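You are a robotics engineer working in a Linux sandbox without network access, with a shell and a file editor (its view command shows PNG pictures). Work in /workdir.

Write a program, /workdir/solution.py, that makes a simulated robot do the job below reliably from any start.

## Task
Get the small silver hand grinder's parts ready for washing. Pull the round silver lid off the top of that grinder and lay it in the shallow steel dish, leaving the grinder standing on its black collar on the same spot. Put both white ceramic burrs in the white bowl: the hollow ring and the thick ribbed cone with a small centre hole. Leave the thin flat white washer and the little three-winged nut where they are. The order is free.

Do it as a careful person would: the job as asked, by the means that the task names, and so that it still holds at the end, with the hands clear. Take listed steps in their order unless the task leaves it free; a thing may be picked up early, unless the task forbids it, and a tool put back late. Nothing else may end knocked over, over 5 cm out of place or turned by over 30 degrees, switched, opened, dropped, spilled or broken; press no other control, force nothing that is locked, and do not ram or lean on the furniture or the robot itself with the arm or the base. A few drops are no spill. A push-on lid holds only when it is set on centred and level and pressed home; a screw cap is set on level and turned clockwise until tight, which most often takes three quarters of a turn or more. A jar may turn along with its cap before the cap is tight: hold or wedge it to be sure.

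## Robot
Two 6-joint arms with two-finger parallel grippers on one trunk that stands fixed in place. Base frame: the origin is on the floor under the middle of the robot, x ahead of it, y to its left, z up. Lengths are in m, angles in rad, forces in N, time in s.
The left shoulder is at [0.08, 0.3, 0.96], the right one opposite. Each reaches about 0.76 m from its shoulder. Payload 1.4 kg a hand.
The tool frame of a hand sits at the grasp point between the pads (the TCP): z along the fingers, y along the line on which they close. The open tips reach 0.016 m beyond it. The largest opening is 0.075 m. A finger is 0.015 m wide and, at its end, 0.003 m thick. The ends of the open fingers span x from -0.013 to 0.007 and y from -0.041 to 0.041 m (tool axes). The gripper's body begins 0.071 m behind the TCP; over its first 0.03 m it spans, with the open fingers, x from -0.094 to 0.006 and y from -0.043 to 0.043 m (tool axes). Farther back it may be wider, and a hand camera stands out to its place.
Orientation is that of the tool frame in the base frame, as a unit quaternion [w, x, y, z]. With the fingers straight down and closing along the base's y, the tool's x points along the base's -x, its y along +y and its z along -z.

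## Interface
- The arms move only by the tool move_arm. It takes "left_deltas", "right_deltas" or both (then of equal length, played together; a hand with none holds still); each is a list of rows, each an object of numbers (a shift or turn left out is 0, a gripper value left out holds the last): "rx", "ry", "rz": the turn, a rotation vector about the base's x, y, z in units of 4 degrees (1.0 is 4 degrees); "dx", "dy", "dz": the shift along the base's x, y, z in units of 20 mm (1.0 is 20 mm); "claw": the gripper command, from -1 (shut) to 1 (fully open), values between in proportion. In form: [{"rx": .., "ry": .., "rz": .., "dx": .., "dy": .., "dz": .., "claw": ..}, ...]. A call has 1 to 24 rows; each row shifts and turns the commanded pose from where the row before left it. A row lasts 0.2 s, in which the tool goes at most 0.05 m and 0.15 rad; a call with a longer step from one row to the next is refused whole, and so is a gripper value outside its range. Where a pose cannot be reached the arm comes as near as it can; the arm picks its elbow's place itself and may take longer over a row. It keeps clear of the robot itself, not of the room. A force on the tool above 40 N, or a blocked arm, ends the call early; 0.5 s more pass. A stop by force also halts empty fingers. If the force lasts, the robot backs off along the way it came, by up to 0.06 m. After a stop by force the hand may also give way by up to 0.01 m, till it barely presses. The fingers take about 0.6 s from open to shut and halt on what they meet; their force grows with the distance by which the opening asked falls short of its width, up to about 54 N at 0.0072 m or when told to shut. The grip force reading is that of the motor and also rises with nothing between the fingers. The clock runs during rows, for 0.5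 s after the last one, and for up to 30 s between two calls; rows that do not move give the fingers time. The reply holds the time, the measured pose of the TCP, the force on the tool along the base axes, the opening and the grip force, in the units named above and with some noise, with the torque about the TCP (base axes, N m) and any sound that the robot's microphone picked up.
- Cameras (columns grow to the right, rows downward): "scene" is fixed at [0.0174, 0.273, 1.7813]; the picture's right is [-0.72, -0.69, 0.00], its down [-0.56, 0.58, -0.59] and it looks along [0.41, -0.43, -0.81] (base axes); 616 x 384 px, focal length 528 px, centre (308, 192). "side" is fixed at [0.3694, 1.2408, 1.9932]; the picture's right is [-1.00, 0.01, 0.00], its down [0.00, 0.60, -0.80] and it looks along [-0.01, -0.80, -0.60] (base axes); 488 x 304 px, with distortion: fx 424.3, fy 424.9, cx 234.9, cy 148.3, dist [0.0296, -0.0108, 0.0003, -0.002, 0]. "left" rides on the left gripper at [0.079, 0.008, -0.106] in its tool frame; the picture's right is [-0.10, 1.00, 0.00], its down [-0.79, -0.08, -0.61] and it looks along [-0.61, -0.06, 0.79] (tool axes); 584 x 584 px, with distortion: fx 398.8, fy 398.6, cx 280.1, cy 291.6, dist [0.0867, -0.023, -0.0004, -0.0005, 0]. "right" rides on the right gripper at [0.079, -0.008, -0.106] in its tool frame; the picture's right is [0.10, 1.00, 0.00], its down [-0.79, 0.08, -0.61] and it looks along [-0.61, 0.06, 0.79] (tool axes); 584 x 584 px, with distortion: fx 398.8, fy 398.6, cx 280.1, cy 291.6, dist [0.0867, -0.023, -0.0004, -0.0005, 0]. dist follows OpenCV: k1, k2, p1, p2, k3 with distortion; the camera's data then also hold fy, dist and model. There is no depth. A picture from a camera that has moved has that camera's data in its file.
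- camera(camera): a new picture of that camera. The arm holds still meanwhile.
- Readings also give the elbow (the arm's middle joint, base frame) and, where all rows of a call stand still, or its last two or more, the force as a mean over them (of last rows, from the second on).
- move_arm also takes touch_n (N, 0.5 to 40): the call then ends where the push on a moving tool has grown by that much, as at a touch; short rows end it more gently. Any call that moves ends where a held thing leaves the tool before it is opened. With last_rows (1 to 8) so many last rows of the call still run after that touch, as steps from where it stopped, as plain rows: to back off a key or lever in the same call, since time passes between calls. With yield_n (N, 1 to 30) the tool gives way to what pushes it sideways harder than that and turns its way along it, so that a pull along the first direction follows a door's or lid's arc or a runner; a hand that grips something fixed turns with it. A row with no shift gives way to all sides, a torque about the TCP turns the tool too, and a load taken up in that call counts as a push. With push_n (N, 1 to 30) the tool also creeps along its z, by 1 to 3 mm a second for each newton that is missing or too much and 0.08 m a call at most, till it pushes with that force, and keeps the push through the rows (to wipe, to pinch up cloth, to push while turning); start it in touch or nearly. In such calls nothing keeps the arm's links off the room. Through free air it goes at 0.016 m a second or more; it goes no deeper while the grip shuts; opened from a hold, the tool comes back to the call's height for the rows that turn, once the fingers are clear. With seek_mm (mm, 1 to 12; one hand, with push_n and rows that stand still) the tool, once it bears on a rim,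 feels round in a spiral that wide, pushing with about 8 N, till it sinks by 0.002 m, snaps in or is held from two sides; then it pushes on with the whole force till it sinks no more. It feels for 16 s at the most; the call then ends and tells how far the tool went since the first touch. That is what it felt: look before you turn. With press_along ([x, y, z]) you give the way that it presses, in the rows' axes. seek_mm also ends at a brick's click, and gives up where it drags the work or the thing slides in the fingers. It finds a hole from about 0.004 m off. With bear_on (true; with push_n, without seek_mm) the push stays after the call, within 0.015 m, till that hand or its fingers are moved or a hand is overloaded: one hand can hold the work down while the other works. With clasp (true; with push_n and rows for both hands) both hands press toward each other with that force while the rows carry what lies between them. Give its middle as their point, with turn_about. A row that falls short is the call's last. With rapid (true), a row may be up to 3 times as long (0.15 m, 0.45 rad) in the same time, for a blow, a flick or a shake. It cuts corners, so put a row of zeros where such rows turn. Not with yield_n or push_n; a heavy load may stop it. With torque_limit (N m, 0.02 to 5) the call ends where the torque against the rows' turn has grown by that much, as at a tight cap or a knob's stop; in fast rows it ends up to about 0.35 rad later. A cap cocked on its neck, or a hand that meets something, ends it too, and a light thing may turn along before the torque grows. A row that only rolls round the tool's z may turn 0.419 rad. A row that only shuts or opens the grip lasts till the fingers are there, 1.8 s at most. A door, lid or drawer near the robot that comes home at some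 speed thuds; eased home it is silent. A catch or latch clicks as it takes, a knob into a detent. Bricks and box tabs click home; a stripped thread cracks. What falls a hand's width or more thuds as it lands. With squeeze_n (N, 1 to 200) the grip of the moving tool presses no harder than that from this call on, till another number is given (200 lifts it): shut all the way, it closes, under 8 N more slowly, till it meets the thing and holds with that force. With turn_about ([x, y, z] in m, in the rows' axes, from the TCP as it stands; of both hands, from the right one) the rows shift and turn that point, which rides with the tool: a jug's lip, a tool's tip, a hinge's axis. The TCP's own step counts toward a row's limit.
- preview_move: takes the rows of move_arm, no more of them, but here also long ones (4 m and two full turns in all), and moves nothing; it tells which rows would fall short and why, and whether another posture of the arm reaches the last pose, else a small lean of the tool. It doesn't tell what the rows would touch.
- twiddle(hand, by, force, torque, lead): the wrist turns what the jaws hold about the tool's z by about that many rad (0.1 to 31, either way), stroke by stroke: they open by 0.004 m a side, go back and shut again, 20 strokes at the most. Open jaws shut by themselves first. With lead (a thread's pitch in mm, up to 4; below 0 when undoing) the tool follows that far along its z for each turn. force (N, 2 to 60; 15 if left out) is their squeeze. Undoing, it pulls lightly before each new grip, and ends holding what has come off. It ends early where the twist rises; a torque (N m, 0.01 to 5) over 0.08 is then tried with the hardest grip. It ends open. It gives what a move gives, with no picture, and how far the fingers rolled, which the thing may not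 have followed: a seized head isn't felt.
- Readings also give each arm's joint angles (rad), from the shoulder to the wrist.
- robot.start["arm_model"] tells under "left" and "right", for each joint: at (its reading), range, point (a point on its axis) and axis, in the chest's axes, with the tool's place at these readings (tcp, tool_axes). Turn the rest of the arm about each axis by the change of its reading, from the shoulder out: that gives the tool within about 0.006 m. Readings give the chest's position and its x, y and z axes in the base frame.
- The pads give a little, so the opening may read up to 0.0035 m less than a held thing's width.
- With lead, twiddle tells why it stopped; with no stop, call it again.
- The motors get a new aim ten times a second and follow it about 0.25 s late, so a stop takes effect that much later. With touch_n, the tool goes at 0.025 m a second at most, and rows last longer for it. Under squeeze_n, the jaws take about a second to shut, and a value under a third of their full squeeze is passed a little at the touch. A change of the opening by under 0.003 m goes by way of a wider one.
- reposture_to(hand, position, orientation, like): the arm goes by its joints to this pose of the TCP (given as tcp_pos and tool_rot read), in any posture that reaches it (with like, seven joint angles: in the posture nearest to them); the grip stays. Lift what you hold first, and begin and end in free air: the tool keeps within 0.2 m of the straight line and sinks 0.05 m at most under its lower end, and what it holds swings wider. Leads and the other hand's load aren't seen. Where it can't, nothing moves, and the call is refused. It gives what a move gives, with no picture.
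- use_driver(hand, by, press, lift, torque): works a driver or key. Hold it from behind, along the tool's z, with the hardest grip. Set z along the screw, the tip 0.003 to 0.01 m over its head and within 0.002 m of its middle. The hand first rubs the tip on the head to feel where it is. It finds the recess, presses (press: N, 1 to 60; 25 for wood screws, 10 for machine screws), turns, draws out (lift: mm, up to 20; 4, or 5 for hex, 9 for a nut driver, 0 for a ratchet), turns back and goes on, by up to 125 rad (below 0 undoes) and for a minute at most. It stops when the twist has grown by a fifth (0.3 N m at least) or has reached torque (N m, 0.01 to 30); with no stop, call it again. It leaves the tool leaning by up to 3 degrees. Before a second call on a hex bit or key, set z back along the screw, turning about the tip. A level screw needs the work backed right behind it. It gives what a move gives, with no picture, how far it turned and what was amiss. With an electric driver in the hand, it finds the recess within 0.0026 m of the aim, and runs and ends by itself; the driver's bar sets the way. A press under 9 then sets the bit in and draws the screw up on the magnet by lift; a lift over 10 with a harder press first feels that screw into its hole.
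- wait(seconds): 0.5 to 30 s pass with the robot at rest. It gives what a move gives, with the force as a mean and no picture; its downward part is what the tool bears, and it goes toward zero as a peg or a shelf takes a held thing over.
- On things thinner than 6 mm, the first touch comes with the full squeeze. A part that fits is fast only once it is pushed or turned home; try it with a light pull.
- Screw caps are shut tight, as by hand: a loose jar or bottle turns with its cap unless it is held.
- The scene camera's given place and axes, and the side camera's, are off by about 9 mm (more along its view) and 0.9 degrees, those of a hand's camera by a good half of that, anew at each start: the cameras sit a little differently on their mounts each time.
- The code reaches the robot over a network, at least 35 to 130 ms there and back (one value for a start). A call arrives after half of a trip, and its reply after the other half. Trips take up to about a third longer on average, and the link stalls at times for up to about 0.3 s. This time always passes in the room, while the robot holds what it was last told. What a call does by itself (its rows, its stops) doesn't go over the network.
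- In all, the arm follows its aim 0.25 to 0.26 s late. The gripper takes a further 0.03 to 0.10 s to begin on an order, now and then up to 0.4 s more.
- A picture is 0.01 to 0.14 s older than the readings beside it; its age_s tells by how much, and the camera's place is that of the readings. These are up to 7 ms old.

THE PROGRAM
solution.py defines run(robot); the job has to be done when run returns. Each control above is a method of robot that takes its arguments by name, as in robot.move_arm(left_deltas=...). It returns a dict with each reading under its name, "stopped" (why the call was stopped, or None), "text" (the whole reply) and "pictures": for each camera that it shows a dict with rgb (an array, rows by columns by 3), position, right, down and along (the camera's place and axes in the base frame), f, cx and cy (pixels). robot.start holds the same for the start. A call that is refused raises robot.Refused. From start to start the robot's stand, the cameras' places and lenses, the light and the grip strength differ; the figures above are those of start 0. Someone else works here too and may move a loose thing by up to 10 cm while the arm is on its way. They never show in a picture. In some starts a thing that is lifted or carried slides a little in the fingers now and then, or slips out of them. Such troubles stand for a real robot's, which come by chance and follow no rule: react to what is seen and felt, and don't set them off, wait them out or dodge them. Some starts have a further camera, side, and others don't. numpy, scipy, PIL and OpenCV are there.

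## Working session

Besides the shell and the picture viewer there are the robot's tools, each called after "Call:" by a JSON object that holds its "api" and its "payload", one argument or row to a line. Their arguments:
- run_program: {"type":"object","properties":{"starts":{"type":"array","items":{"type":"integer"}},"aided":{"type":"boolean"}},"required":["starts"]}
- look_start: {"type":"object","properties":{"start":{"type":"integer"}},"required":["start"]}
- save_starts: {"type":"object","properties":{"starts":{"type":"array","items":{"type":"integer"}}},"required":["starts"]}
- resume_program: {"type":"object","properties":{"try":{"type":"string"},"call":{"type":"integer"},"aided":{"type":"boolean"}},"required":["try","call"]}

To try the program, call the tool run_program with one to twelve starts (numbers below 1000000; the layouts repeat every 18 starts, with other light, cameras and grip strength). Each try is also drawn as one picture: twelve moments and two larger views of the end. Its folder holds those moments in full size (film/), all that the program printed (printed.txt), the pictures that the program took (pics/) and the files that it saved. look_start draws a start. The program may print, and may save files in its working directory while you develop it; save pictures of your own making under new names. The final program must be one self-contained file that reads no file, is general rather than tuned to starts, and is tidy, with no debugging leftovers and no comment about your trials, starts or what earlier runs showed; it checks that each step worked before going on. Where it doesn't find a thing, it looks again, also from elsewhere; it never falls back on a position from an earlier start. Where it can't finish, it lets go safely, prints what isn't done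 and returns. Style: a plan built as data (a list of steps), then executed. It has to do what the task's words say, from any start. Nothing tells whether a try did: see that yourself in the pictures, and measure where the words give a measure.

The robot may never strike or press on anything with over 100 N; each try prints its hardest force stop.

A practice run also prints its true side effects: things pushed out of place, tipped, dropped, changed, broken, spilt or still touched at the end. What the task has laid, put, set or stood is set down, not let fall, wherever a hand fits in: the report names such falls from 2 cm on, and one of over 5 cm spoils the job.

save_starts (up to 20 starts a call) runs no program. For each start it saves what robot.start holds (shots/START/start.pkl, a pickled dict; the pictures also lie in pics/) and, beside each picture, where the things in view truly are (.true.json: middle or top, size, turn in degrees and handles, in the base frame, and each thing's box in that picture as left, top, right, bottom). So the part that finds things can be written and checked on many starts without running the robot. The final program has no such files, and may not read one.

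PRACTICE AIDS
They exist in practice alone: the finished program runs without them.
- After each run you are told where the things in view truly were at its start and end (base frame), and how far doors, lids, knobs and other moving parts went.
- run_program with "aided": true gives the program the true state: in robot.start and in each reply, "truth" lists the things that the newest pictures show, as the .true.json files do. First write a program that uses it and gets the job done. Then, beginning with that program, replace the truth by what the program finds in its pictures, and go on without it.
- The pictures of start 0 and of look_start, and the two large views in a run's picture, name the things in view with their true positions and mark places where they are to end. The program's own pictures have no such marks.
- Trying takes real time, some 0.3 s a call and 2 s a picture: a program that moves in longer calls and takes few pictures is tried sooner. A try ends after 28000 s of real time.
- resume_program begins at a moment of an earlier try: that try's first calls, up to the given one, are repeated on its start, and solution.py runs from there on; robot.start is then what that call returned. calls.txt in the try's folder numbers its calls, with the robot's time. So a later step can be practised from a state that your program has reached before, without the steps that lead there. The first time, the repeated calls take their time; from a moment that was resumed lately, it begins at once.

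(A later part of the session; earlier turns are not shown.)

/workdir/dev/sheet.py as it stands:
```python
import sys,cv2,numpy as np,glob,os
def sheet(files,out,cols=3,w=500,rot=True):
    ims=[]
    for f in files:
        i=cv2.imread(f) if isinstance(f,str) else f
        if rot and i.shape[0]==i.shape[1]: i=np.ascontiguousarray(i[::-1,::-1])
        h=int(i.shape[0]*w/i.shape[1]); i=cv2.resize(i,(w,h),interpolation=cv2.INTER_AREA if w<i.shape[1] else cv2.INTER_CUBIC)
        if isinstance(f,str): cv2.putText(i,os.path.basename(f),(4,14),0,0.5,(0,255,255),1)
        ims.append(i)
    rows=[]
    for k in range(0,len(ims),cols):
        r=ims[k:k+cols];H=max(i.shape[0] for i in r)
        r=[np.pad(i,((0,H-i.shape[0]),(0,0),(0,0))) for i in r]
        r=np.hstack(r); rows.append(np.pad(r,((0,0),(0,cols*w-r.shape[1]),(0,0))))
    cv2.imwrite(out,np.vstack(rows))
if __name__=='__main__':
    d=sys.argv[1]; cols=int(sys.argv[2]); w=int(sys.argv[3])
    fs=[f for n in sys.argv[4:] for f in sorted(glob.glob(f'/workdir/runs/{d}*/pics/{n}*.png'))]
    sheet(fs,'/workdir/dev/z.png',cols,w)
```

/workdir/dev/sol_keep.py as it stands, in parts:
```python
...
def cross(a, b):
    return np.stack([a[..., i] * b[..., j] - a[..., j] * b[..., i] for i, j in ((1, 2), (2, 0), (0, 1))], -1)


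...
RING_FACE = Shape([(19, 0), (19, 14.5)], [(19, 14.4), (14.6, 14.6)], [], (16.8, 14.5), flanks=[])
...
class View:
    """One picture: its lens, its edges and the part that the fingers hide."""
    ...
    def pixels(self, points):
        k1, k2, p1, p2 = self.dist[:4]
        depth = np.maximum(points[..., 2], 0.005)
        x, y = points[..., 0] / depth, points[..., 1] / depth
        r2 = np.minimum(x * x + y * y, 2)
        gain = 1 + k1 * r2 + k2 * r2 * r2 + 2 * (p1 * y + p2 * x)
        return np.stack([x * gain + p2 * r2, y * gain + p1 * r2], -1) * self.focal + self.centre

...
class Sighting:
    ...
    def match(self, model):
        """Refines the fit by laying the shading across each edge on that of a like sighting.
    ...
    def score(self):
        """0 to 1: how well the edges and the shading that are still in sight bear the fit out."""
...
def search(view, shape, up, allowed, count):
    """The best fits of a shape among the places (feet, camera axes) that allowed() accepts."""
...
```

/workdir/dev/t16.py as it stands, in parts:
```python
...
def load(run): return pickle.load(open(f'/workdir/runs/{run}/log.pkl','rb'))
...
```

View /workdir/dev/z.png

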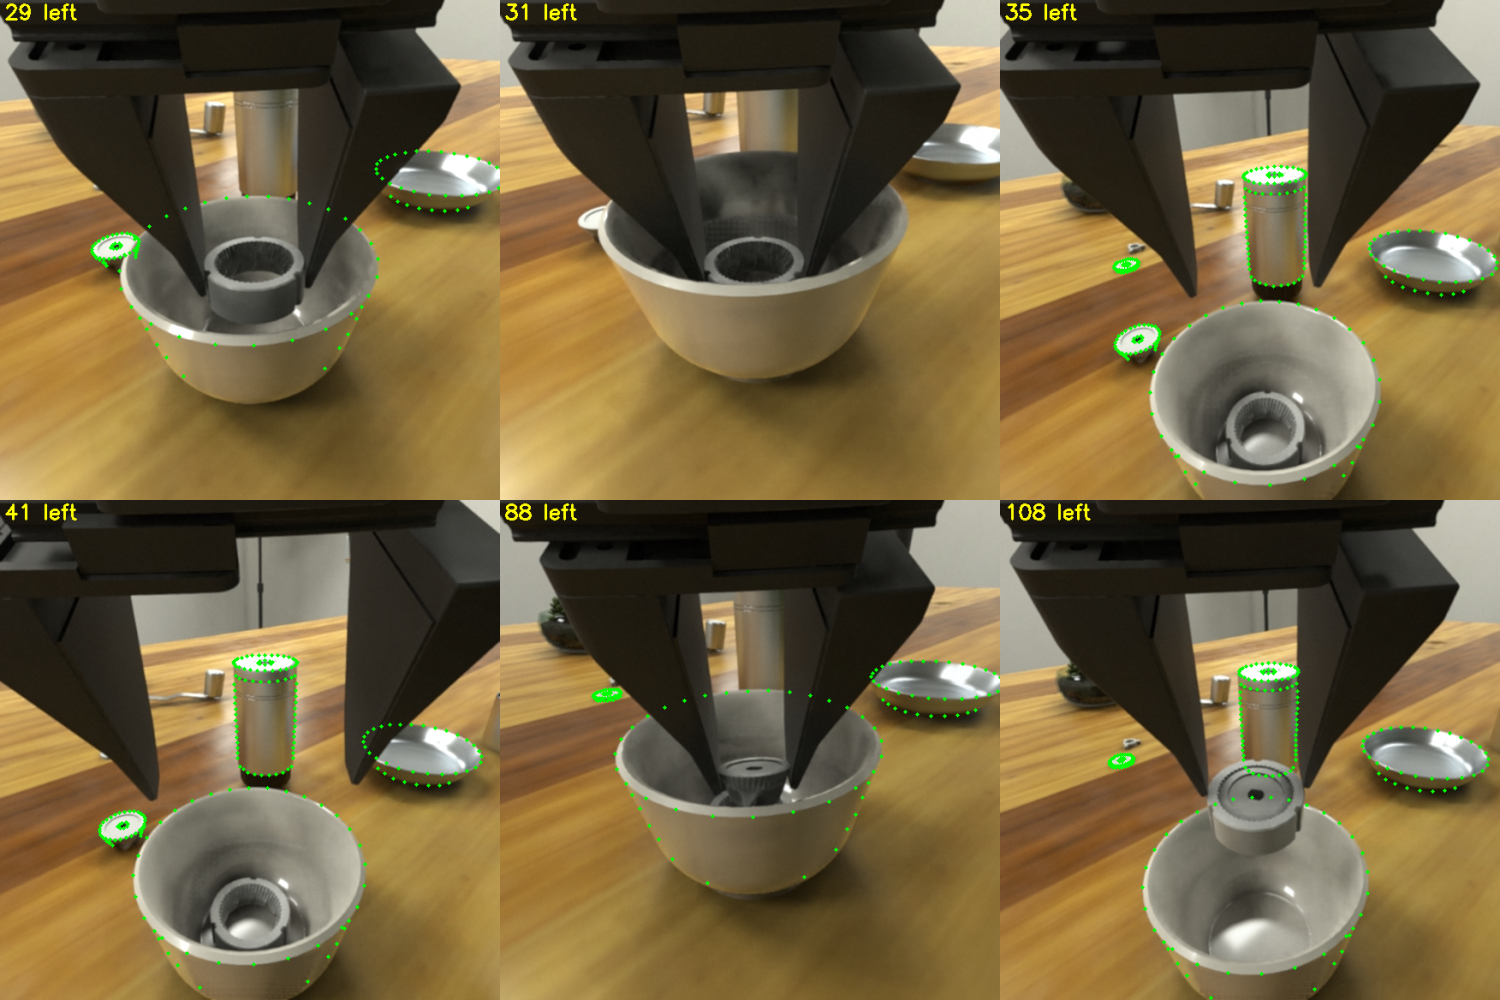

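```bash
cd /workdir/dev; cat p1_vision.py
```

```text
from collections import namedtuple
from itertools import combinations, product

import cv2
import numpy as np
from scipy.ndimage import map_coordinates
from scipy.sparse import coo_matrix
from scipy.sparse.csgraph import dijkstra
from scipy.spatial import ConvexHull, cKDTree
from scipy.spatial.transform import Rotation

MM = 1e-3
DEG = np.pi / 180
UP = np.array([0.0, 0.0, 1.0])
TABLE = 0.90            # nominal height; every picture measures the hand's own height above it
TABLE_MIDDLE, TABLE_REACH = np.array([0.56, 0.0]), np.array([0.28, 0.45])    # the part of the table that is searched
RANGE = 0.78            # beyond this distance from the robot nothing is searched for
STRAY = 0.12            # how far a thing may have been moved unseen


def unit(vectors):
    return vectors / (np.linalg.norm(vectors, axis=-1, keepdims=True) + 1e-12)


def cross(a, b):
    return np.stack([a[..., i] * b[..., j] - a[..., j] * b[..., i] for i, j in ((1, 2), (2, 0), (0, 1))], -1)


def turn(vectors):
    return Rotation.from_rotvec(np.array(vectors, float)).as_matrix()


def angle(matrices):
    return Rotation.from_matrix(matrices).as_rotvec()


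def robust_fit(residuals, x, mean, sigma, rounds):
    """Gauss-Newton with Cauchy weights and a Gaussian prior; residuals() takes a batch of parameter rows.
    Gives the fit and the information that the data hold about it."""
    for _ in range(rounds):
        batch = residuals(x + 1e-6 * np.eye(len(x) + 1, len(x), -1))
        r, slopes = batch[0], (batch[1:] - batch[0]) / 1e-6
        weighted = slopes / (1 + r * r)
        info = weighted @ slopes.T
        x = x - np.linalg.solve(info + np.diag(sigma ** -2.0), weighted @ r + (x - mean) / sigma ** 2)
    return x, info


class Shape:
    """A round thing. All is given as (radius, height) in mm: its side profile, the circles that show from above,
    those that show on its side, a spot that is pale and a spot that is clearly darker than that one.
    One that lies on its side has a tilt, and its middle is so high."""

    def __init__(self, profile, tops, bands, pale, dark=None, rough=0.0, wall=0, flanks=None, white=False, tilt=0, middle=None):
        self.profile, self.wall, self.white, self.tilt = np.array(profile) * MM, wall * MM, white, tilt * DEG
        section, line = np.ones((200, 200), np.uint8), np.rint([(0, 0), *profile]).astype(np.int32)
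        if wall:
            for inset in range(wall + 1):
                cv2.polylines(section, [np.minimum(line + [-inset, inset], line.max(0))], False, 0)
        else:
            cv2.fillPoly(section, [np.r_[line, line[-1:] * [0, 1]]], 0)
        self.field = cv2.distanceTransform(section, cv2.DIST_L2, 5) * MM
        self.radius, self.height = self.profile.max(0)
        self.middle = middle * MM if tilt else self.height / 2
        self.spots = np.array([pale, dark] if dark else [pale]) * MM
        r, z = self.profile.T

        def slope(height):
            return (np.interp(height + MM, z, r) - np.interp(height - MM, z, r)) / (2 * MM)

        parts = []
        for radius, height in np.reshape(tops, (-1, 2)) * MM:
            on_wall = radius > np.interp(height, z, r) - 1.5 * MM
            ways = np.linspace(0, 2 * np.pi, 28 if radius > 0.008 else 8, endpoint=False)
            parts.append([(radius, height, 0, way, 0, 1, on_wall, 0) for way in ways])
        for radius, height in np.reshape(bands, (-1, 2)) * MM:
            parts.append([(radius, height, slope(height), way, 0, 0, 1, rough * MM) for way in np.linspace(-1.15, 1.15, 10)])
        heights = np.linspace(0.25, 0.85, int(np.clip(5 * self.height / self.radius, 4, 14))) * self.height
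        for side, flank in product((-1, 1), [np.linspace(*span, 8) * MM for span in flanks] if flanks is not None else [heights]):
            parts.append([(np.interp(h, z, r), h, slope(h), 0, side, 0, 1, rough * MM) for h in flank])
        self.samples = np.vstack(parts).astype(np.float32).T
        self.part = np.repeat(np.eye(len(parts), dtype=np.float32), [len(part) for part in parts], 0)

    def distance(self, points):
        """From the thing, for points counted from its foot."""
        rows, columns = (np.clip(v / MM + 0.5, 0, 199).astype(np.intp) for v in (points[..., 2], np.hypot(points[..., 0], points[..., 1])))
        return self.field[rows, columns]

    @staticmethod
    def frame(foot, axis):
        """The camera's height over the foot, its distance from the axis, and the level ways to and across it."""
        rise = -(foot * axis).sum(-1, keepdims=True)
        level = -foot - rise * axis
        away = np.linalg.norm(level, axis=-1, keepdims=True) + 1e-6
        return rise, away, level / away, cross(axis, level / away)

    def outline(self, foot, axis):
        """Edge points, their tangents and whether they show, for things at foot (camera axes)."""
        r, z, slope, way, side, on_top, on_wall, _ = self.samples
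        rise, away, ahead, across = self.frame(foot, axis)
        ahead, across, axis = ahead[..., None, :], across[..., None, :], axis[..., None, :]
        limit = (r + slope * (rise - z)) / away
        cos = np.where(side != 0, np.clip(limit, -1, 1), np.cos(way))
        sin = np.where(side != 0, side * np.sqrt(1 - cos * cos), np.sin(way))
        radial = cos[..., None] * ahead + sin[..., None] * across
        points = foot[..., None, :] + r[:, None] * radial + z[:, None] * axis
        tangents = np.where(side[:, None] != 0, axis + slope[:, None] * radial,
                            cos[..., None] * across - sin[..., None] * ahead)
        from_above = (on_top > 0) & (rise - z > np.where(on_wall > 0, 0, 0.2) * away)
        shows = np.where(side != 0, np.abs(limit) < 0.95, from_above | ((on_wall > 0) & (cos > limit + 0.05)))
        return points, tangents, shows

    def solid(self, foot, axis):
        """Points all over the thing's side."""
        ahead, across = self.frame(foot, axis)[2:]
        ways = np.linspace(0, 2 * np.pi, 24, endpoint=False)[:, None]
        return np.vstack([foot + r * (np.cos(ways) * ahead + np.sin(ways) * across) + z * axis for r, z in self.profile])

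    def merit(self, hits, shows, in_sight):
        """Geometric mean over the outline's parts, so that every part has to be there."""
        count = shows @ self.part
        hidden = 0.25 * (shows & ~in_sight)
        found = (hits * (shows & in_sight) + 0.35 * hidden) @ self.part / (((shows & in_sight) + hidden) @ self.part + 1e-6)
        weight = np.sqrt(count)
        return np.exp((weight * np.log(found + 0.2)).sum(-1) / (weight.sum(-1) + 1e-6)) - 0.2


SHAPES = {
    'bowl': Shape([(22, 0), (30, 7), (36, 14.6), (39.5, 21.6), (43.3, 35.7), (46, 49.7), (48.1, 58.3)],
                  [(48.1, 58.1)], [], (0, 57), wall=3, white=True),
    'grinder': Shape([(17, 0), (23.3, 20), (23.3, 106.3)], [(23.2, 106), (5.4, 105.8)],
                     [(23.3, 23), (23.3, 98.7)], (14, 106.3), (21, 15), 0.3),
    'dish': Shape([(37, 0), (50, 22.4)], [(50, 22.3)], [(38.5, 3)], (0, 20), rough=0.7, wall=1, flanks=[]),
    'cup': Shape([(23.3, 0), (23.3, 52)], [(22.6, 52)], [(23.2, 0.4)], (0, 52), rough=0.2, flanks=[]),
    'ring': Shape([(19, 0), (19, 14.5)], [(19, 14.4), (14.6, 14.6)], [(18.9, -0.3)], (16.8, 14.5), (0, 14.5), white=True),
    'cone': Shape([(8, 0), (10.5, 7.5), (14, 14.5), (14, 16)], [(14.1, 15.5), (3, 14.9)], [], (8, 15.5), (10, 7), 1.0, white=True),
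    'washer': Shape([(11.5, 0), (11.5, 3)], [(11.5, 2.7), (3.1, 2.8)], [(11.3, 0)], (8, 3), white=True),
    'lid': Shape([(20, 0), (20, 5.6), (23.5, 5.7), (23.5, 13.4)], [(23.2, 13), (5.4, 12.8)], [(23.5, 5.7)], (14, 13.4)),
}
FLIPPED_CONE = [(14, 0), (14, 1), (10.5, 8), (7.5, 16)], [(3, 16)], [(14, 0)], (11, 7)
POSTURES = {    # how else a thing may look after a fall
    'cone': [Shape(*FLIPPED_CONE, rough=1, white=True), Shape(*FLIPPED_CONE, rough=1, white=True, tilt=110, middle=10.5),
             Shape([(7.5, 0), (10.5, 7.5), (14, 15), (14, 16)], [(14.1, 15.5)], [(7, 0)], (5, 12), rough=1, white=True, tilt=70, middle=10.5)],
    'lid': [Shape([(23.5, 0), (23.5, 7.7), (20, 7.8), (20, 13.4)], [(23.3, 7.7), (20, 13.4)], [(23.5, 0)], (22, 7.7), flanks=[])],
}
RING_FACE = Shape([(19, 0), (19, 14.5)], [(19, 14.4), (14.6, 14.6)], [], (16.8, 14.5), flanks=[])
HOLES = {'cone': 3 * MM, 'lid': 5.3 * MM}
HELD_GRINDER = Shape([(20, 0), (21.7, 6), (21.7, 22.4), (23.3, 22.5), (23.3, 98.3)], [],
                     [(21.7, 7), (23.3, 23), (23.3, 85.6), (23.3, 87.9), (23.3, 98.3)], (23, 35), (21, 15), flanks=[(10, 20), (26, 42)])
LID_EDGE = Shape([(23.5, 0), (23.5, 106.3)], [], [(23.5, 106.3)], (0, 0), flanks=[])
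OPEN_GRINDER = Shape([(17, 0), (23.3, 20), (23.3, 98.5)], [(22.5, 98.5)], [(23.3, 23), (23.3, 86.8)], (23, 70), (12, 98.5), 0.5)


class View:
    """One picture: its lens, its edges and the part that the fingers hide."""

    def __init__(self, picture):
        self.rgb = picture['rgb']
        self.focal = np.array([picture['f'], picture.get('fy', picture['f'])], np.float32)
        self.centre = np.array([picture['cx'], picture['cy']], np.float32) - 0.5
        self.dist = [float(k) for k in picture.get('dist', (0, 0, 0, 0, 0))]
        self.place = np.array(picture['position'], float)
        self.axes = Rotation.from_matrix(np.c_[picture['right'], picture['down'], picture['along']]).as_matrix()
        image = cv2.GaussianBlur(self.rgb.astype(np.float32), (0, 0), 0.8)
        self.light = image.mean(2)
        warmth = image[..., 0] - image[..., 2]
        self.hue = warmth / (self.light + 10)
        self.wood = self.hue > 0.3
        self.dim = 0.5 * np.median(self.light[self.wood]) if self.wood.any() else 0
        self.pale = ((warmth < 0.5 * self.light + 5) & (self.light > 30)).astype(np.uint8)
        level = (cv2.GaussianBlur(self.light, (0, 0), 5) + 25)[..., None]
        gx, gy = (cv2.Sobel(np.dstack([self.light, warmth]), -1, *d, scale=1 / 8) / level for d in ((1, 0), (0, 1)))
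        self.tensor = np.stack([(gx * gx).sum(2), (gx * gy).sum(2), (gy * gy).sum(2)])
        self.free = np.pad(np.ones(np.subtract(self.light.shape, 6), np.uint8), 3)
        self.spreads = {}

    def pixels(self, points):
        k1, k2, p1, p2 = self.dist[:4]
        depth = np.maximum(points[..., 2], 0.005)
        x, y = points[..., 0] / depth, points[..., 1] / depth
        r2 = np.minimum(x * x + y * y, 2)
        gain = 1 + k1 * r2 + k2 * r2 * r2 + 2 * (p1 * y + p2 * x)
        return np.stack([x * gain + p2 * r2, y * gain + p1 * r2], -1) * self.focal + self.centre

    def index(self, uv):
        rows, columns = self.free.shape
        return (np.clip(uv[..., 1] + 0.5, 0, rows - 1).astype(np.intp),
                np.clip(uv[..., 0] + 0.5, 0, columns - 1).astype(np.intp))

    def hide(self, points, margin=3):
        hull = cv2.convexHull(np.clip(self.pixels(points), -9999, 9999).astype(np.int32))
        cv2.fillConvexPoly(self.free, hull, 0)
        cv2.polylines(self.free, [hull], True, 0, 2 * margin)

    @staticmethod
    def contrast(tensor, nx, ny):
        """How much stronger the picture changes along a normal than across it."""
        along = tensor[0] * nx * nx + 2 * tensor[1] * nx * ny + tensor[2] * ny * ny
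        return np.sqrt(np.maximum(along, 0)) - np.sqrt(np.maximum(tensor[0] + tensor[2] - along, 0))

    def rough_edges(self, points, tangents, slack):
        """Edge strength, 0 to 1, within slack pixels of each model edge, and whether that place is in sight."""
        if 0 not in self.spreads:
            self.spreads[0] = [(np.clip(self.contrast(self.tensor, float(np.cos(a)), float(np.sin(a))) / 0.04, 0, 1)
                                * 255).astype(np.uint8) for a in np.arange(8) * np.pi / 8]
        if -slack not in self.spreads:
            disc = cv2.getStructuringElement(cv2.MORPH_ELLIPSE, (2 * slack + 1,) * 2)
            self.spreads[-slack] = np.stack([cv2.blur(cv2.dilate(m, disc), (slack | 1,) * 2) for m in self.spreads[0]])
        normals = cross(points, tangents)
        way = np.rint(np.arctan2(normals[..., 1], normals[..., 0]) * (8 / np.pi)).astype(np.intp) % 8
        at = self.index(self.pixels(points))
        return self.spreads[-slack][(way, *at)] / np.float32(255), self.free[at] > 0

    def snap(self, points, tangents, reach):
        """The nearest clear edge along each model edge's normal: its pixel, the normal and its clearness."""
        uv, normals = self.pixels(points), unit(cross(points, tangents)[:, :2])
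        steps = np.arange(-np.max(reach), np.max(reach) + 0.01, 0.5)
        line = uv[:, None] + steps[:, None] * normals[:, None]
        tensor = [map_coordinates(t, (line[..., 1], line[..., 0]), order=1) for t in self.tensor]
        edge = self.contrast(tensor, normals[:, :1], normals[:, 1:])
        peak = (edge[:, 1:-1] >= edge[:, :-2]) & (edge[:, 1:-1] > edge[:, 2:])
        merit = peak * np.minimum(edge[:, 1:-1], 0.12) * np.exp(-(steps[1:-1] / np.reshape(reach, (-1, 1))) ** 2)
        best, each = merit.argmax(1) + 1, np.arange(len(uv))
        before, top, after = (edge[each, best + k] for k in (-1, 0, 1))
        found = merit.max(1) > 0.004
        offset = found * (steps[best] + 0.25 * (before - after) / np.minimum(before - 2 * top + after, -1e-9))
        return uv + offset[:, None] * normals, normals, found * np.clip(top / 0.03, 0, 1)


def hole_depth(view, middle, axis, radius):
    """0 to 1: how much darker than its surround the darkest round hole near the middle of a plane is."""
    level = np.mgrid[-80:81, -80:81].T * radius / 5
    at = view.index(view.pixels(middle + level @ np.linalg.svd(axis[None])[2][1:]))
    light, away = view.light[at] + 10, np.hypot(*np.mgrid[-11:12, -11:12])
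    inside = cv2.dilate(np.where(view.free[at], light, 300), (away < 2.5).astype(np.uint8))
    around = cv2.erode(light, (np.abs(away - 11) < 0.6).astype(np.uint8))
    return 1 - (inside / around)[np.linalg.norm(level, axis=-1) < 0.028].min()


class Sighting:
    """A shape fitted to a view: where its foot is and how its axis points, in the camera's axes."""

    def __init__(self, view, shape, foot, up):
        self.view, self.shape, self.up = view, shape, up
        self.tilts = np.linalg.svd(up[None])[2][1:]
        x = np.r_[foot + up * shape.height / 2, 0, 0]
        mean, sigma = x.copy(), np.repeat([0.03, (12 if shape.tilt else 4) * DEG], [3, 2])
        scale = view.focal[0] / np.linalg.norm(x[:3])
        self.size, rough = scale * shape.radius, scale * shape.samples[-1]

        def misses(x):
            return ((view.pixels(shape.outline(*self.pose(x))[0]) - uv) * normals).sum(-1)

        for reach in 2 + self.size * np.array([0.16, 0.08, 0.03, 0.01]):
            points, tangents, self.shows = shape.outline(*self.pose(x))
            self.at = view.index(view.pixels(points))
            uv, normals, clear = view.snap(points, tangents, reach + rough)
            weight = self.in_sight() * clear / (0.3 * reach + rough)
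            x, info = robust_fit(lambda x: misses(x) * weight, x, mean, sigma, 2)
        self.x, (self.foot, self.axis) = x, self.pose(x)
        distance = np.linalg.norm(x[:3])
        sight = np.r_[x[:3], 0, 0] * ((0.06 if shape.tilt else 0.008) + 0.4 / self.size)
        self.cov = (3 * np.linalg.inv(info + np.diag((4 * sigma) ** -2.0)) + np.outer(sight, sight)
                    + np.diag(np.array([0.003 * distance] * 3 + [DEG] * 2) ** 2))
        self.hits = clear * np.exp(-(misses(x) / (0.8 + 0.012 * self.size + 1.5 * rough)) ** 2)
        spots = self.foot + shape.spots @ [shape.frame(self.foot, self.axis)[2], self.axis]
        self.spots = view.index(view.pixels(spots))

    def match(self, model):
        """Refines the fit by laying the shading across each edge on that of a like sighting.
        What one fit gets wrong, the other then gets wrong alike."""
        def shading(fit, half):
            points, tangents, _ = fit.shape.outline(fit.foot, fit.axis)
            uv, normals = fit.view.pixels(points), unit(cross(points, tangents)[:, :2])
            line = uv[:, None] + np.arange(-half, half + 0.01, 0.25)[:, None] * normals[:, None]
            return uv, normals, np.diff(map_coordinates(np.log(fit.view.light + 10), (line[..., 1], line[..., 0]), order=2))

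        wanted = shading(model, 6)[2]
        for reach in (8, 2):
            uv, normals, seen = shading(self, 6 + reach)
            likeness = (unit(np.lib.stride_tricks.sliding_window_view(seen, wanted.shape[1], 1)) * unit(wanted)[:, None]).sum(-1)
            uv += (likeness.argmax(1)[:, None] * 0.25 - reach) * normals
            weight = np.clip(5 * likeness.max(1) - 3.5, 0, 1) * np.clip(np.abs(wanted).max(1) / 0.02, 0, 1) / (0.2 * reach)
            self.x = robust_fit(lambda x: ((self.view.pixels(self.shape.outline(*self.pose(x))[0]) - uv) * normals).sum(-1) * weight,
                                self.x, self.x, np.repeat([0.005, 4 * DEG], [3, 2]), 4)[0]
            self.foot, self.axis = self.pose(self.x)
        self.agree = (np.mean(weight > 1), )  #DEV
        return self

    def pose(self, x):
        axis = unit(self.up + x[..., 3:] @ self.tilts)
        return x[..., :3] - axis * self.shape.height / 2, axis

    def miss(self, foot, axis):
        tilts = self.x[3:] if self.shape.tilt else self.tilts @ axis / (self.up @ axis)
        return np.r_[foot + axis * self.shape.middle, tilts] - self.x

    def in_sight(self):
        return self.shows & (self.view.free[self.at] > 0)

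    def standout(self):
        """The share of the outline that has something paler inside than outside."""
        view, middle = self.view, self.view.pixels(self.x[:3])
        rim = view.pixels(self.shape.solid(self.foot, self.axis)) - middle
        rim = rim[ConvexHull(rim).vertices]
        inner, outer = (view.index(middle + share * rim) for share in (0.8, 1.2))
        return ((view.hue[outer] - view.hue[inner] > 0.12) + 0.6 * (view.free[outer] == 0)).clip(0, 1).mean()

    def score(self):
        """0 to 1: how well the edges and the shading that are still in sight bear the fit out."""
        view, in_sight = self.view, self.in_sight()
        free, light = view.free[self.spots], view.light[self.spots]
        unshaded = len(light) > 1 and free.all() and light[1] > 0.8 * light[0]
        dull = self.shape.white and free[0] and light[0] < view.dim
        share = min(in_sight.sum() / (0.55 * self.shows.sum() + 1), 1) * (self.standout() if self.shape.tilt else 1)
        return share * self.shape.merit(self.hits, self.shows, in_sight) * (0.6 if unshaded or dull else 1)


def search(view, shape, up, allowed, count):
    """The best fits of a shape among the places (feet, camera axes) that allowed() accepts."""
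    size, level = max(shape.radius, shape.height / 3.5), np.linalg.svd(up[None])[2][1]
    axes = turn(np.outer(np.arange(12 if shape.tilt else 1) * 30 * DEG, up)) @ turn(level * shape.tilt) @ up
    maybe = np.pad(view.pale | (1 - view.free), 60, constant_values=1)
    found = [np.zeros((0, 7))]
    for distance in np.geomspace(0.08, 1.0, 34):
        stride = max(int(view.focal[0] * size / distance / 5 + 0.5), 2)
        spots = np.argwhere(cv2.dilate(maybe, np.ones((stride,) * 2))[::stride, ::stride])[:, ::-1] * stride - 60
        spots = distance * unit(np.c_[(spots - view.centre) / view.focal, np.ones(len(spots))])
        for axis in axes:
            feet = spots - shape.spots[0, 0] * shape.frame(spots, axis)[2] - shape.spots[0, 1] * axis
            feet = feet[(feet @ axis < 0) & allowed(feet + axis * shape.height / 2 - up * shape.middle)].astype(np.float32)
            for part in np.array_split(feet, len(feet) // 1000 + 1) if len(feet) else ():
                points, tangents, shows = shape.outline(part, axis.astype(np.float32))
                edge, free = view.rough_edges(points, tangents, int(2 ** np.clip(np.rint(np.log2(0.6 * stride)), 0, 4)))
                found.append(np.c_[shape.merit(edge, shows, free), part, np.tile(axis, (len(part), 1))])
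    found = np.vstack(found)
    scores, feet, axes = found[:, 0], found[:, 1:4], found[:, 4:]
    ways, distances = unit(feet), np.linalg.norm(feet, axis=1)
    fits = []
    while len(fits) < count * (3 if shape.tilt else 1) and scores.max(initial=0) > 0.36:
        best = scores.argmax()
        fits.append(Sighting(view, shape, feet[best], axes[best]))
        scores[(np.linalg.norm(ways - ways[best], axis=1) * distances < 0.3 * size)
               & (np.abs(np.log(distances / distances[best])) < 0.12) & (axes @ axes[best] > 0.99)] = 0
    return sorted(fits, key=lambda fit: -fit.score())


class Backdrop:
    """The table and the room in a view, by which the camera's true move since then can be told."""

    def __init__(self, view, foot, up):
        self.view = view
        usable = cv2.erode(view.free, np.ones((21, 21)))
        rows, columns = 3 * np.argwhere(usable[::3, ::3]).T
        rays = np.c_[(np.c_[columns, rows] - view.centre) / view.focal, np.ones(len(rows))]
        nearness = rays @ up / (foot @ up)
        self.points = (rays / np.maximum(nearness, 0.5)[:, None])[view.wood[rows, columns] | (nearness < 0)]

    def locate(self, view, guess):
        """The camera's shift and turn, in the axes that it had."""
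        def read(image, uv):
            return map_coordinates(image, (uv[..., 1], uv[..., 0]), order=1)

        def misses(x):
            return (read(now, view.pixels((points - x[..., None, :3]) @ turn(x[..., 3:]))) - wanted) / 0.015

        x, uv = guess, self.view.pixels(self.points)
        for blur in (7, 4, 2, 1.2):
            then, now = (cv2.GaussianBlur(image, (0, 0), blur) - cv2.GaussianBlur(image, (0, 0), 3 * blur)
                         for image in (np.log(self.view.light + 10), np.log(view.light + 10)))
            grain = read(np.hypot(*np.gradient(then)), uv)
            points, wanted = self.points[grain > np.median(grain)], read(then, uv[grain > np.median(grain)])
            x = robust_fit(misses, x, guess, np.repeat([0.0005, 0.1 * DEG], 3), 5)[0]
        return x if np.all(np.abs(x - guess) < np.repeat([0.008, 2 * DEG], 3)) else guess
```

```bash
cd /workdir/dev; cat p2_world.py; cat t32.py | head -30; cd ../runs; grep -h "contains" 02[4-9]*/trace.txt 030*/trace.txt | awk '{print $3,$4}' | sort | awk '{a[$1]=a[$1]" "$2} END{for(k in a) print k, a[k]}'
```

```text
from p1_vision import *  #DEV


# One finger in the tool frame, with y counted outward from its pad: the corners of its hull and the edges that show.
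FINGER = np.array([(7, 0, 16), (-7, 0, 12), (-45, 0, -32), (-60, 0, -64), (7, 0, -64),
                   (7, 3, 16), (7, 8, -14), (7, 22, -47), (7, 26, -64)]) * MM
FINGER_EDGES = (((5.2, 0.6, 15.4), (-7, -0.1, 10.8), 4), ((-7, -0.1, 10.8), (-41.4, 1.9, -27.2), 14),
                ((6.9, 2.5, 16), (7.2, 7.6, -14), 8), ((7.2, 7.6, -14), (7.3, 21.3, -46.7), 10))
WIDEST = 0.075
GRIPPER = np.array([(x, y, z) for x in (-94, 7) for y in (-45, 45) for z in (-66, -90)]) * MM


def both_fingers(points, opening):
    return [(points + [0, opening / 2, 0]) * [1, side, 1] for side in (1, -1)]


class Eye:
    """A hand's camera and how it sits on that hand."""

    def __init__(self, name, picture, place, axes):
        self.name, view = name, View(picture)
        self.told = self.mount = axes.T @ (view.place - place), axes.T @ view.axes

    def reading(self, view):
        axes = view.axes @ self.told[1].T
        return view.place - axes @ self.told[0], axes

    def pose(self, view, error):
        """Where the camera truly is, given the error (a shift and a turn) of the hand's reading."""
        place, axes = self.reading(view)
        axes = turn(error[3:]) @ axes
        return place + error[:3] + axes @ self.mount[0], axes @ self.mount[1]

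    def from_tool(self, points):
        return (points - self.mount[0]) @ self.mount[1]

    def calibrate(self, views, openings):
        """Finds the true mount from the outline of the fingers. Gives the share of that outline that fits."""
        ends = [(np.array(a) * MM, np.array(b) * MM, np.linspace(0.15, 0.85, n)) for a, b, n in FINGER_EDGES]
        samples = [np.vstack([a + np.outer(u + lead, b - a) for a, b, u in ends]) for lead in (0, 0.1)]
        models = [[np.vstack(both_fingers(s, opening)) for s in samples] for opening in openings]

        def seen(points, x):
            return (points - self.told[0] - x[..., None, :3]) @ self.told[1] @ Rotation.from_rotvec(x[..., 3:]).as_matrix()

        def edges(x):
            return [(seen(a, x), seen(b, x) - seen(a, x)) for a, b in models]

        def misses(x):
            return np.concatenate([((view.pixels(seen(points, x)) - uv) * normals).sum(-1) for view, (points, _), (uv, normals, _)
                                   in zip(views, models, snapped)], -1)

        steps = np.arange(-15, 16, 1.5) * MM
        grid = np.stack(np.meshgrid(steps, steps, steps, 0, 0, 0), -1).reshape(-1, 6)
        x = grid[sum(view.rough_edges(*edge, 2)[0].mean(1) for view, edge in zip(views, edges(grid))).argmax()]
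        for reach in (8, 6, 4, 3, 2, 2):
            snapped = [view.snap(*edge, reach) for view, edge in zip(views, edges(x))]
            clear = np.concatenate([snap[2] for snap in snapped])
            x = robust_fit(lambda x: misses(x) * clear / (0.2 * reach), x, 0, np.repeat([0.005, 0.008], 3), 2)[0]
        self.mount = self.told[0] + x[:3], self.told[1] @ turn(x[3:])
        return np.mean((clear > 0.3) & (np.abs(misses(x)) < 1))


class World:
    """A Kalman filter over the errors of the cameras' readings and the places of the things (of their feet)."""

    def __init__(self, eyes):
        sizes = [(eye.name, 6) for eye in eyes] + [(name, 3) for name in SHAPES]
        ends = np.cumsum([size for _, size in sizes])
        self.slots = {name: np.arange(end - size, end) for (name, size), end in zip(sizes, ends)}
        self.x, self.cov = np.zeros(ends[-1]), np.zeros((ends[-1],) * 2)
        self.shapes, self.known, self.fallen = dict(SHAPES), set(), set()
        for eye in eyes:
            self.loosen(eye.name, np.diag(np.repeat([0.008, 3 * DEG], 3)))
        for name in SHAPES:
            self.forget(name)

    def __getitem__(self, name):
        return self.x[self.slots[name]]

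    def loosen(self, name, ways):
        self.cov[np.ix_(*[self.slots[name]] * 2)] += ways.T @ ways

    def put(self, name, place, sigma):
        slot = self.slots[name]
        self.x[slot], self.cov[slot], self.cov[:, slot] = place, 0, 0
        self.loosen(name, np.diag(sigma))

    def forget(self, name):
        self.known.discard(name)
        self.fallen.discard(name)
        self.put(name, (*TABLE_MIDDLE, TABLE), (0.3, 0.3, MM))

    def wood(self, eye, view):
        """Spots that a picture shows to be on the table. Its front is wood too, so they are taken under its top."""
        x, y = np.meshgrid(*[np.arange(mid - far - 0.1, mid + far, 0.005) for mid, far in zip(TABLE_MIDDLE, TABLE_REACH)])
        place, axes = eye.pose(view, self[eye.name])
        at = view.index(view.pixels((np.stack([x, y, 0 * x + TABLE - 0.045], -1) - place) @ axes))
        patches = cv2.morphologyEx(view.wood[at] * view.free[at], cv2.MORPH_OPEN, np.ones((5, 5)))
        parts, stats = cv2.connectedComponentsWithStats(patches)[1:3]
        return np.stack([x, y], -1)[(parts > 0) & (stats[parts, cv2.CC_STAT_AREA] > 300)]

    def gate(self, eye, view, name, stray):
        """A test of whether feet (camera axes) are places that the thing may have, if it strayed that far."""
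        slot = np.r_[self.slots[eye.name], self.slots[name]]
        place, axes = eye.pose(view, self[eye.name])
        pivot, cov = eye.reading(view)[0], self.cov[np.ix_(slot, slot)]

        def allowed(feet):
            feet = place + feet @ axes.T
            keep = ((np.abs(feet[:, 2] - self[name][2]) < 0.09) & (np.hypot(*feet.T[:2]) < RANGE)
                    & (np.abs(feet[:, :2] - TABLE_MIDDLE) < TABLE_REACH).all(1))
            slopes = np.zeros((keep.sum(), 3, 9))
            slopes[..., :3], slopes[..., 6:] = np.eye(3), -np.eye(3)
            slopes[..., 3:6] = cross((feet[keep] - pivot)[:, None], np.eye(3)).transpose(0, 2, 1) * -1
            sigma = np.sqrt(((slopes @ cov) * slopes).sum(-1))
            slack = 2.5 * sigma + 0.045 * np.linalg.norm(feet[keep] - place, axis=1, keepdims=True) + [stray, stray, 0]
            keep[keep] = (np.abs(feet[keep] - self[name]) < slack).all(1)
            return keep
        return allowed

    def merge(self, eye, name, sighting, stray, doubt=1):
        """The state with a sighting taken in, and how surprising that is (chi squared)."""
        slot = np.r_[self.slots[eye.name], self.slots[name]]
        cov = self.cov.copy()
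        cov[slot[6:8], slot[6:8]] += (stray / 2) ** 2

        def miss(z):
            place, axes = eye.pose(sighting.view, z[:6])
            return sighting.miss((z[6:] - place) @ axes, axes[2])

        x = self.x
        for _ in range(3):
            slopes = np.zeros((5, len(x)))
            slopes[:, slot] = np.array([miss(x[slot] + step) - miss(x[slot]) for step in 1e-6 * np.eye(9)]).T / 1e-6
            gap = slopes @ (x - self.x) - miss(x[slot])
            weight = np.linalg.inv(slopes @ cov @ slopes.T + doubt * sighting.cov)
            gain = cov @ slopes.T @ weight
            x = self.x + gain @ gap
        cov = cov - gain @ slopes @ cov
        return x, (cov + cov.T) / 2, gap @ weight @ gap

    def candidates(self, eye, view, name, wanted):
        """Fits that may be a thing, each with how far it would have strayed. A known thing is looked for where it was;
        one that is wanted, or that should be in plain sight, also farther off."""
        def within(stray, count):
            shapes = [shape] + (POSTURES.get(name, []) if name in self.fallen else [])
            return [fit for each in shapes for fit in search(view, each, up, self.gate(eye, view, name, stray), count)]

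        if name in self.fallen and not wanted:
            return []
        place, axes = eye.pose(view, self[eye.name])
        shape, up, fits, in_sight = self.shapes[name], axes[2], [], 0
        if name in self.known:
            foot = (self[name] - place) @ axes
            in_sight = view.free[view.index(view.pixels(shape.solid(foot, up)))].mean()
            fits = ([Sighting(view, shape, foot, up)] if in_sight > 0.2 else []) + within(0, 3)
        options = list(product(fits, (0, STRAY)))
        if max([fit.score() for fit in fits], default=0) < (0.65 if wanted else 0.45 if in_sight > 0.5 else 0):
            options += [(fit, STRAY) for fit in within(STRAY, 5)]
        return options

    def study(self, views, wanted=(), skip=()):
        """Takes in the views of some eyes, the clearest sighting first. Gives a sighting for each thing that was seen."""
        options = [(eye, name, fit, stray) for eye, view in views.items() for name in self.shapes if name not in skip
                   for fit, stray in self.candidates(eye, view, name, name in wanted)]
        seen = {}
        while options:
            states, _, surprises = zip(*[self.merge(*option) for option in options])
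            merits = [fit.score() - 0.012 * surprise - (0.12 + 0.5 * max(0.7 - fit.score(), 0) if stray else 0)
                      - 10 * max(np.hypot(*state[self.slots[name][:2]]) - RANGE, 0)
                      for (_, name, fit, stray), state, surprise in zip(options, states, surprises)]
            best = int(np.argmax(merits))
            if merits[best] < 0.3:
                break
            eye, name, fit, stray = options[best]
            fit.note = (fit.score(), surprises[best], stray)  #DEV
            doubt = max((0.7 / fit.score()) ** 2, 1) * max(surprises[best] / 3, 1)
            self.x, self.cov, _ = self.merge(eye, name, fit, STRAY if name == 'washer' else stray, doubt)
            self.known.add(name)
            seen[name] = fit
            fit.view.hide(fit.shape.solid(fit.foot, fit.axis))
            options = [(*option[:3], 0) if option[1] == name else option for option in options if option[:2] != (eye, name)]
        return seen
import sys,pickle,time,builtins
import p4_job,p3_arm,p2_world,p1_vision
from p4_job import *
class L(pickle.Unpickler):
    def persistent_load(self,key):
        if key=='LOG': return None
        if key.startswith('shape '): return SHAPES[key[6:]]
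        return getattr(p4_job,key)
    def find_class(self,m,n):
        return getattr(p4_job,n) if hasattr(p4_job,n) and not m.startswith(('numpy','builtins','scipy')) else super().find_class(m,n)
def snap(run,call): return L(open(f'/workdir/runs/{run}/snap_{call}.pkl','rb')).load()[0]
if __name__=='__main__':
    job=snap('027_start19',236);W=job.world
    print({n:np.round(W[n],3) for n in W.known},job.inside)
    for arm in job.arms:
        grip,foot=GRIPS['cone'],W['cone']
        swing,pitch=grid(np.arange(-120,121,6)*DEG,np.arange(-5,70,3)*DEG);yaw=heading(arm.outward(foot))+swing
        poses=gripping(grip,foot,yaw,pitch)
        sl=np.minimum(arm.slack(poses),arm.slack(backed(poses,CLEAR)))
        for op in (0.02,0.01):
            rm=np.min([job.room(arm,backed(poses,b),grip.width+op,['cone'])+0.05*b for b in (0,0.015,0.03,CLEAR)],0)
            m=np.minimum(sl,rm);k=np.argsort(-m)[:3]
            print(arm.name,op,[(round(swing[i]/DEG),round(yaw[i]/DEG),round(pitch[i]/DEG),round(sl[i]*1e3,1),round(rm[i]*1e3,1)) for i in k])
lid  -0.0 0.5 0.6 0.66 0.74 0.76 0.78 0.8 0.81 0.82 0.82 0.82 0.82 0.82 0.83 0.83 0.83 0.83 0.83 0.84 0.84 0.84 0.84 0.84 0.85 0.85 [0.28, [0.38, [0.41, [0.46, [0.46, [0.51, [0.6, [0.6, [0.61, [0.64, [0.67, [0.79,
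ring  0.26 0.39 0.42 0.43 0.5 0.55 0.58 0.58 0.59 0.59 0.61 0.62 0.62 0.62 0.68 0.68 0.69 0.71 0.73 0.74 0.74 0.74 0.74 0.74 0.74 0.76 0.78 0.78 0.82 [0.21, [0.61, [0.63, [0.69, [0.76, [0.78, [0.79, [0.8, [0.83,
cone  0.03 0.06 0.07 0.08 0.11 0.11 0.3 0.43 0.61 0.63 0.63 0.64 0.65 0.67 0.67 0.67 0.67 0.67 0.67 0.68 0.68 0.69 0.7 0.7 0.71 0.72 0.73 0.73 [0.5, [0.51, [0.54, [0.55, [0.72, [0.74, [0.82, [0.9,
```

```bash
cd /workdir/dev; cat > t42.py <<'E'
# dataset of pictures that look into a vessel
import sys,pickle,glob,re,os
from p4_job import *
out=[]
for d in sorted(glob.glob('/workdir/runs/02[2-9]*')+glob.glob('/workdir/runs/03*')):
    if not os.path.exists(d+'/log.pkl'): continue
    try: log=pickle.load(open(d+'/log.pkl','rb'));notes={n['i']:n for n in pickle.load(open(d+'/notes.pkl','rb'))}
    except Exception as e: continue
    for l in open(d+'/trace.txt'):
        m=re.match(r'\s*(\d+)\s+contains (\w+) (.*)',l)
        if not m: continue
        i,name=int(m[1]),m[2]
        if i not in notes: continue
        ves='dish' if name=='lid' else 'bowl'
        if ves not in notes[i]['fits']: continue
        T={}
        for j in range(i,max(i-8,0),-1):
            for t in log[j][2].get('truth',[]): T.setdefault(t['name'],t)
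        T={k:t for k,t in T.items()}
        def g(s): return next((t for k,t in T.items() if k.endswith(s)),None)
        v=g('parts dish' if name=='lid' else 'cupping bowl')
        ins={n:(None if not g(s) or not v else (np.round((np.array(g(s)['centre'])-v['centre'])*1e3),g(s)['tilt'])) for n,s in (('ring','ring burr'),('cone','cone burr'),('lid','grinder lid'))}
        out.append(dict(run=d.split('/')[-1],i=i,name=name,old=m[3],pic=list(log[i][2]['pictures'].values())[0],note=notes[i],ins=ins,ves=ves))
    del log
pickle.dump(out,open('contains.pkl','wb'))
print(len(out))
E
python3 t42.py; cat > t43.py <<'E'
import sys,pickle
from p4_job import *
from sheet import sheet
D=pickle.load(open('contains.pkl','rb'))
def crop(d,txt=''):
    v=View(d['pic']);foot,axis=d['note']['fits'][d['ves']][:2]
    c=v.pixels(foot+axis*0.02);s=400*0.045/np.linalg.norm(foot+axis*.02)
    M=np.float32([[-100/s,0,100+c[0]*100/s],[0,-100/s,100+c[1]*100/s]])
    im=cv2.warpAffine(np.ascontiguousarray(v.rgb[...,::-1]),M,(200,200))
    cv2.putText(im,f"{d['run'][1:3]}/{d['run'][9:]} {d['i']} {txt}",(2,14),0,0.5,(0,255,255),1)
    return im
if __name__=='__main__':
    ims=[crop(d,d['old'][:5]) for d in D if d['name']==sys.argv[1]]
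    sheet(ims[-56:],'z.png',8,200,rot=False)
E
python3 t43.py cone
```

```text
119
```

View /workdir/dev/z.png

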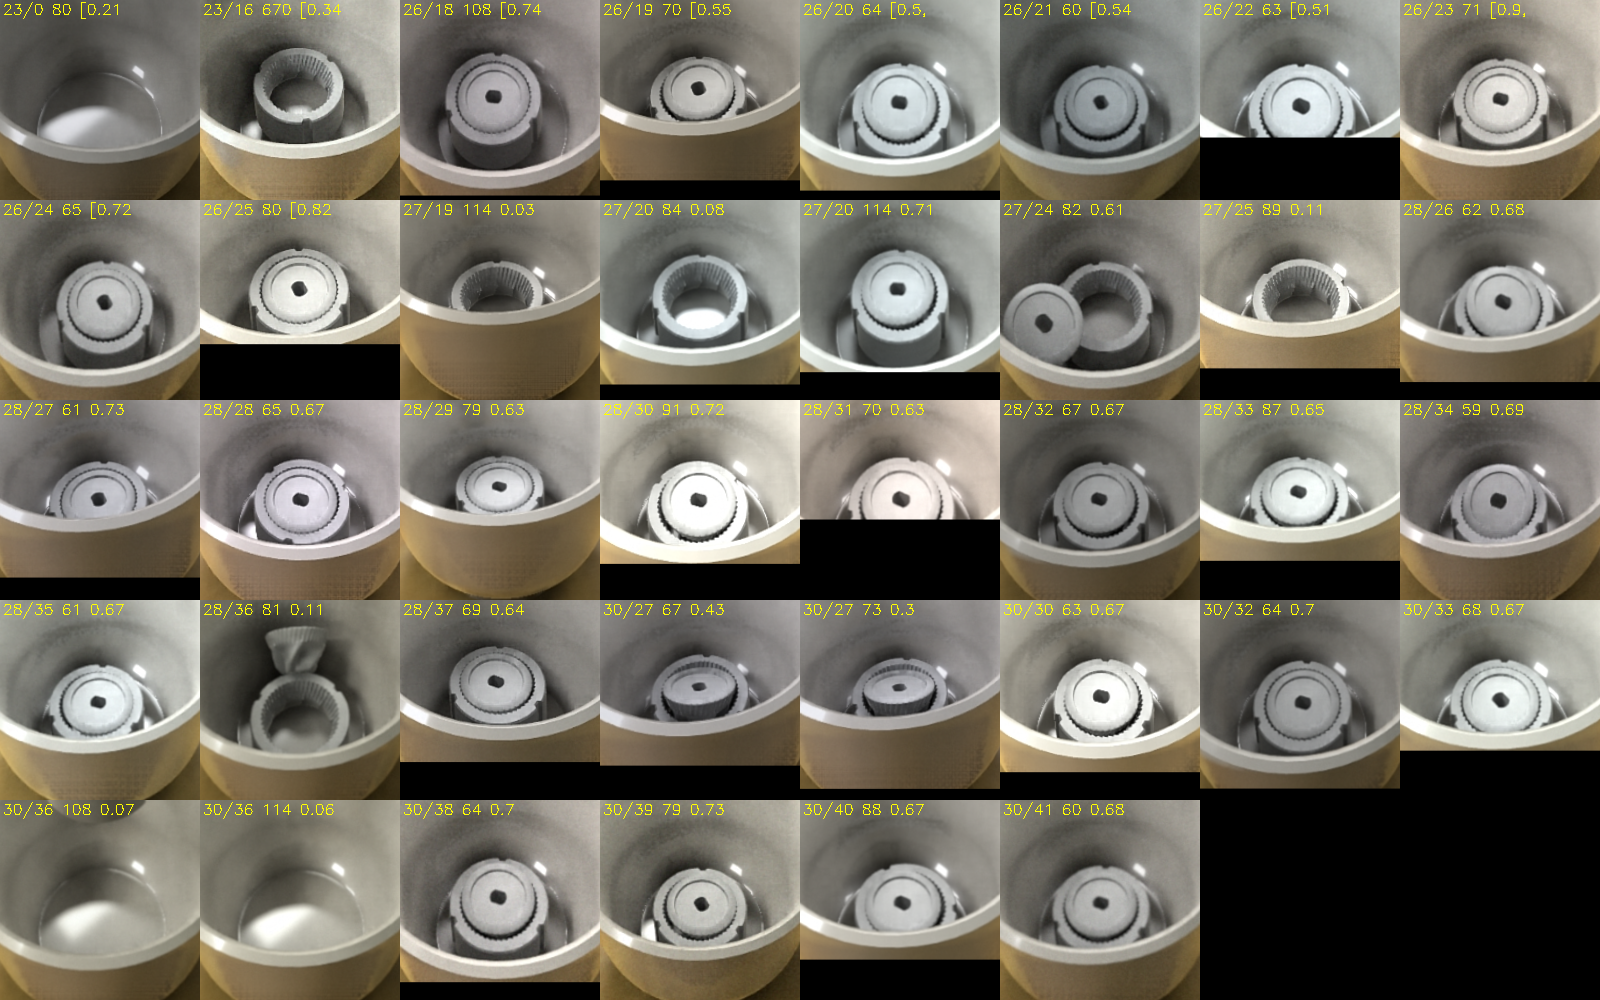

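```bash
cd /workdir/dev; cat > t44.py <<'E'
from t43 import *
ims=[]
for d in D:
    if d['ves']!='bowl': continue
    v=View(d['pic']);foot,axis=d['note']['fits'][d['ves']][:2]
    def within(feet): return (np.abs((feet - foot) @ axis - 0.008) < 0.015) & (np.linalg.norm(cross(feet - foot, axis), axis=1) < 0.028)
    s=max([f.score() for f in search(v,RING_FACE,axis,within,4)],default=0)
    d['s']=s
    if d['name']=='ring' or s<0.4: ims.append(crop(d,'%.2f'%s))
sheet(ims[-48:],'z.png',8,200,rot=False)
E
python3 t44.py
```

```text
(no output)
```

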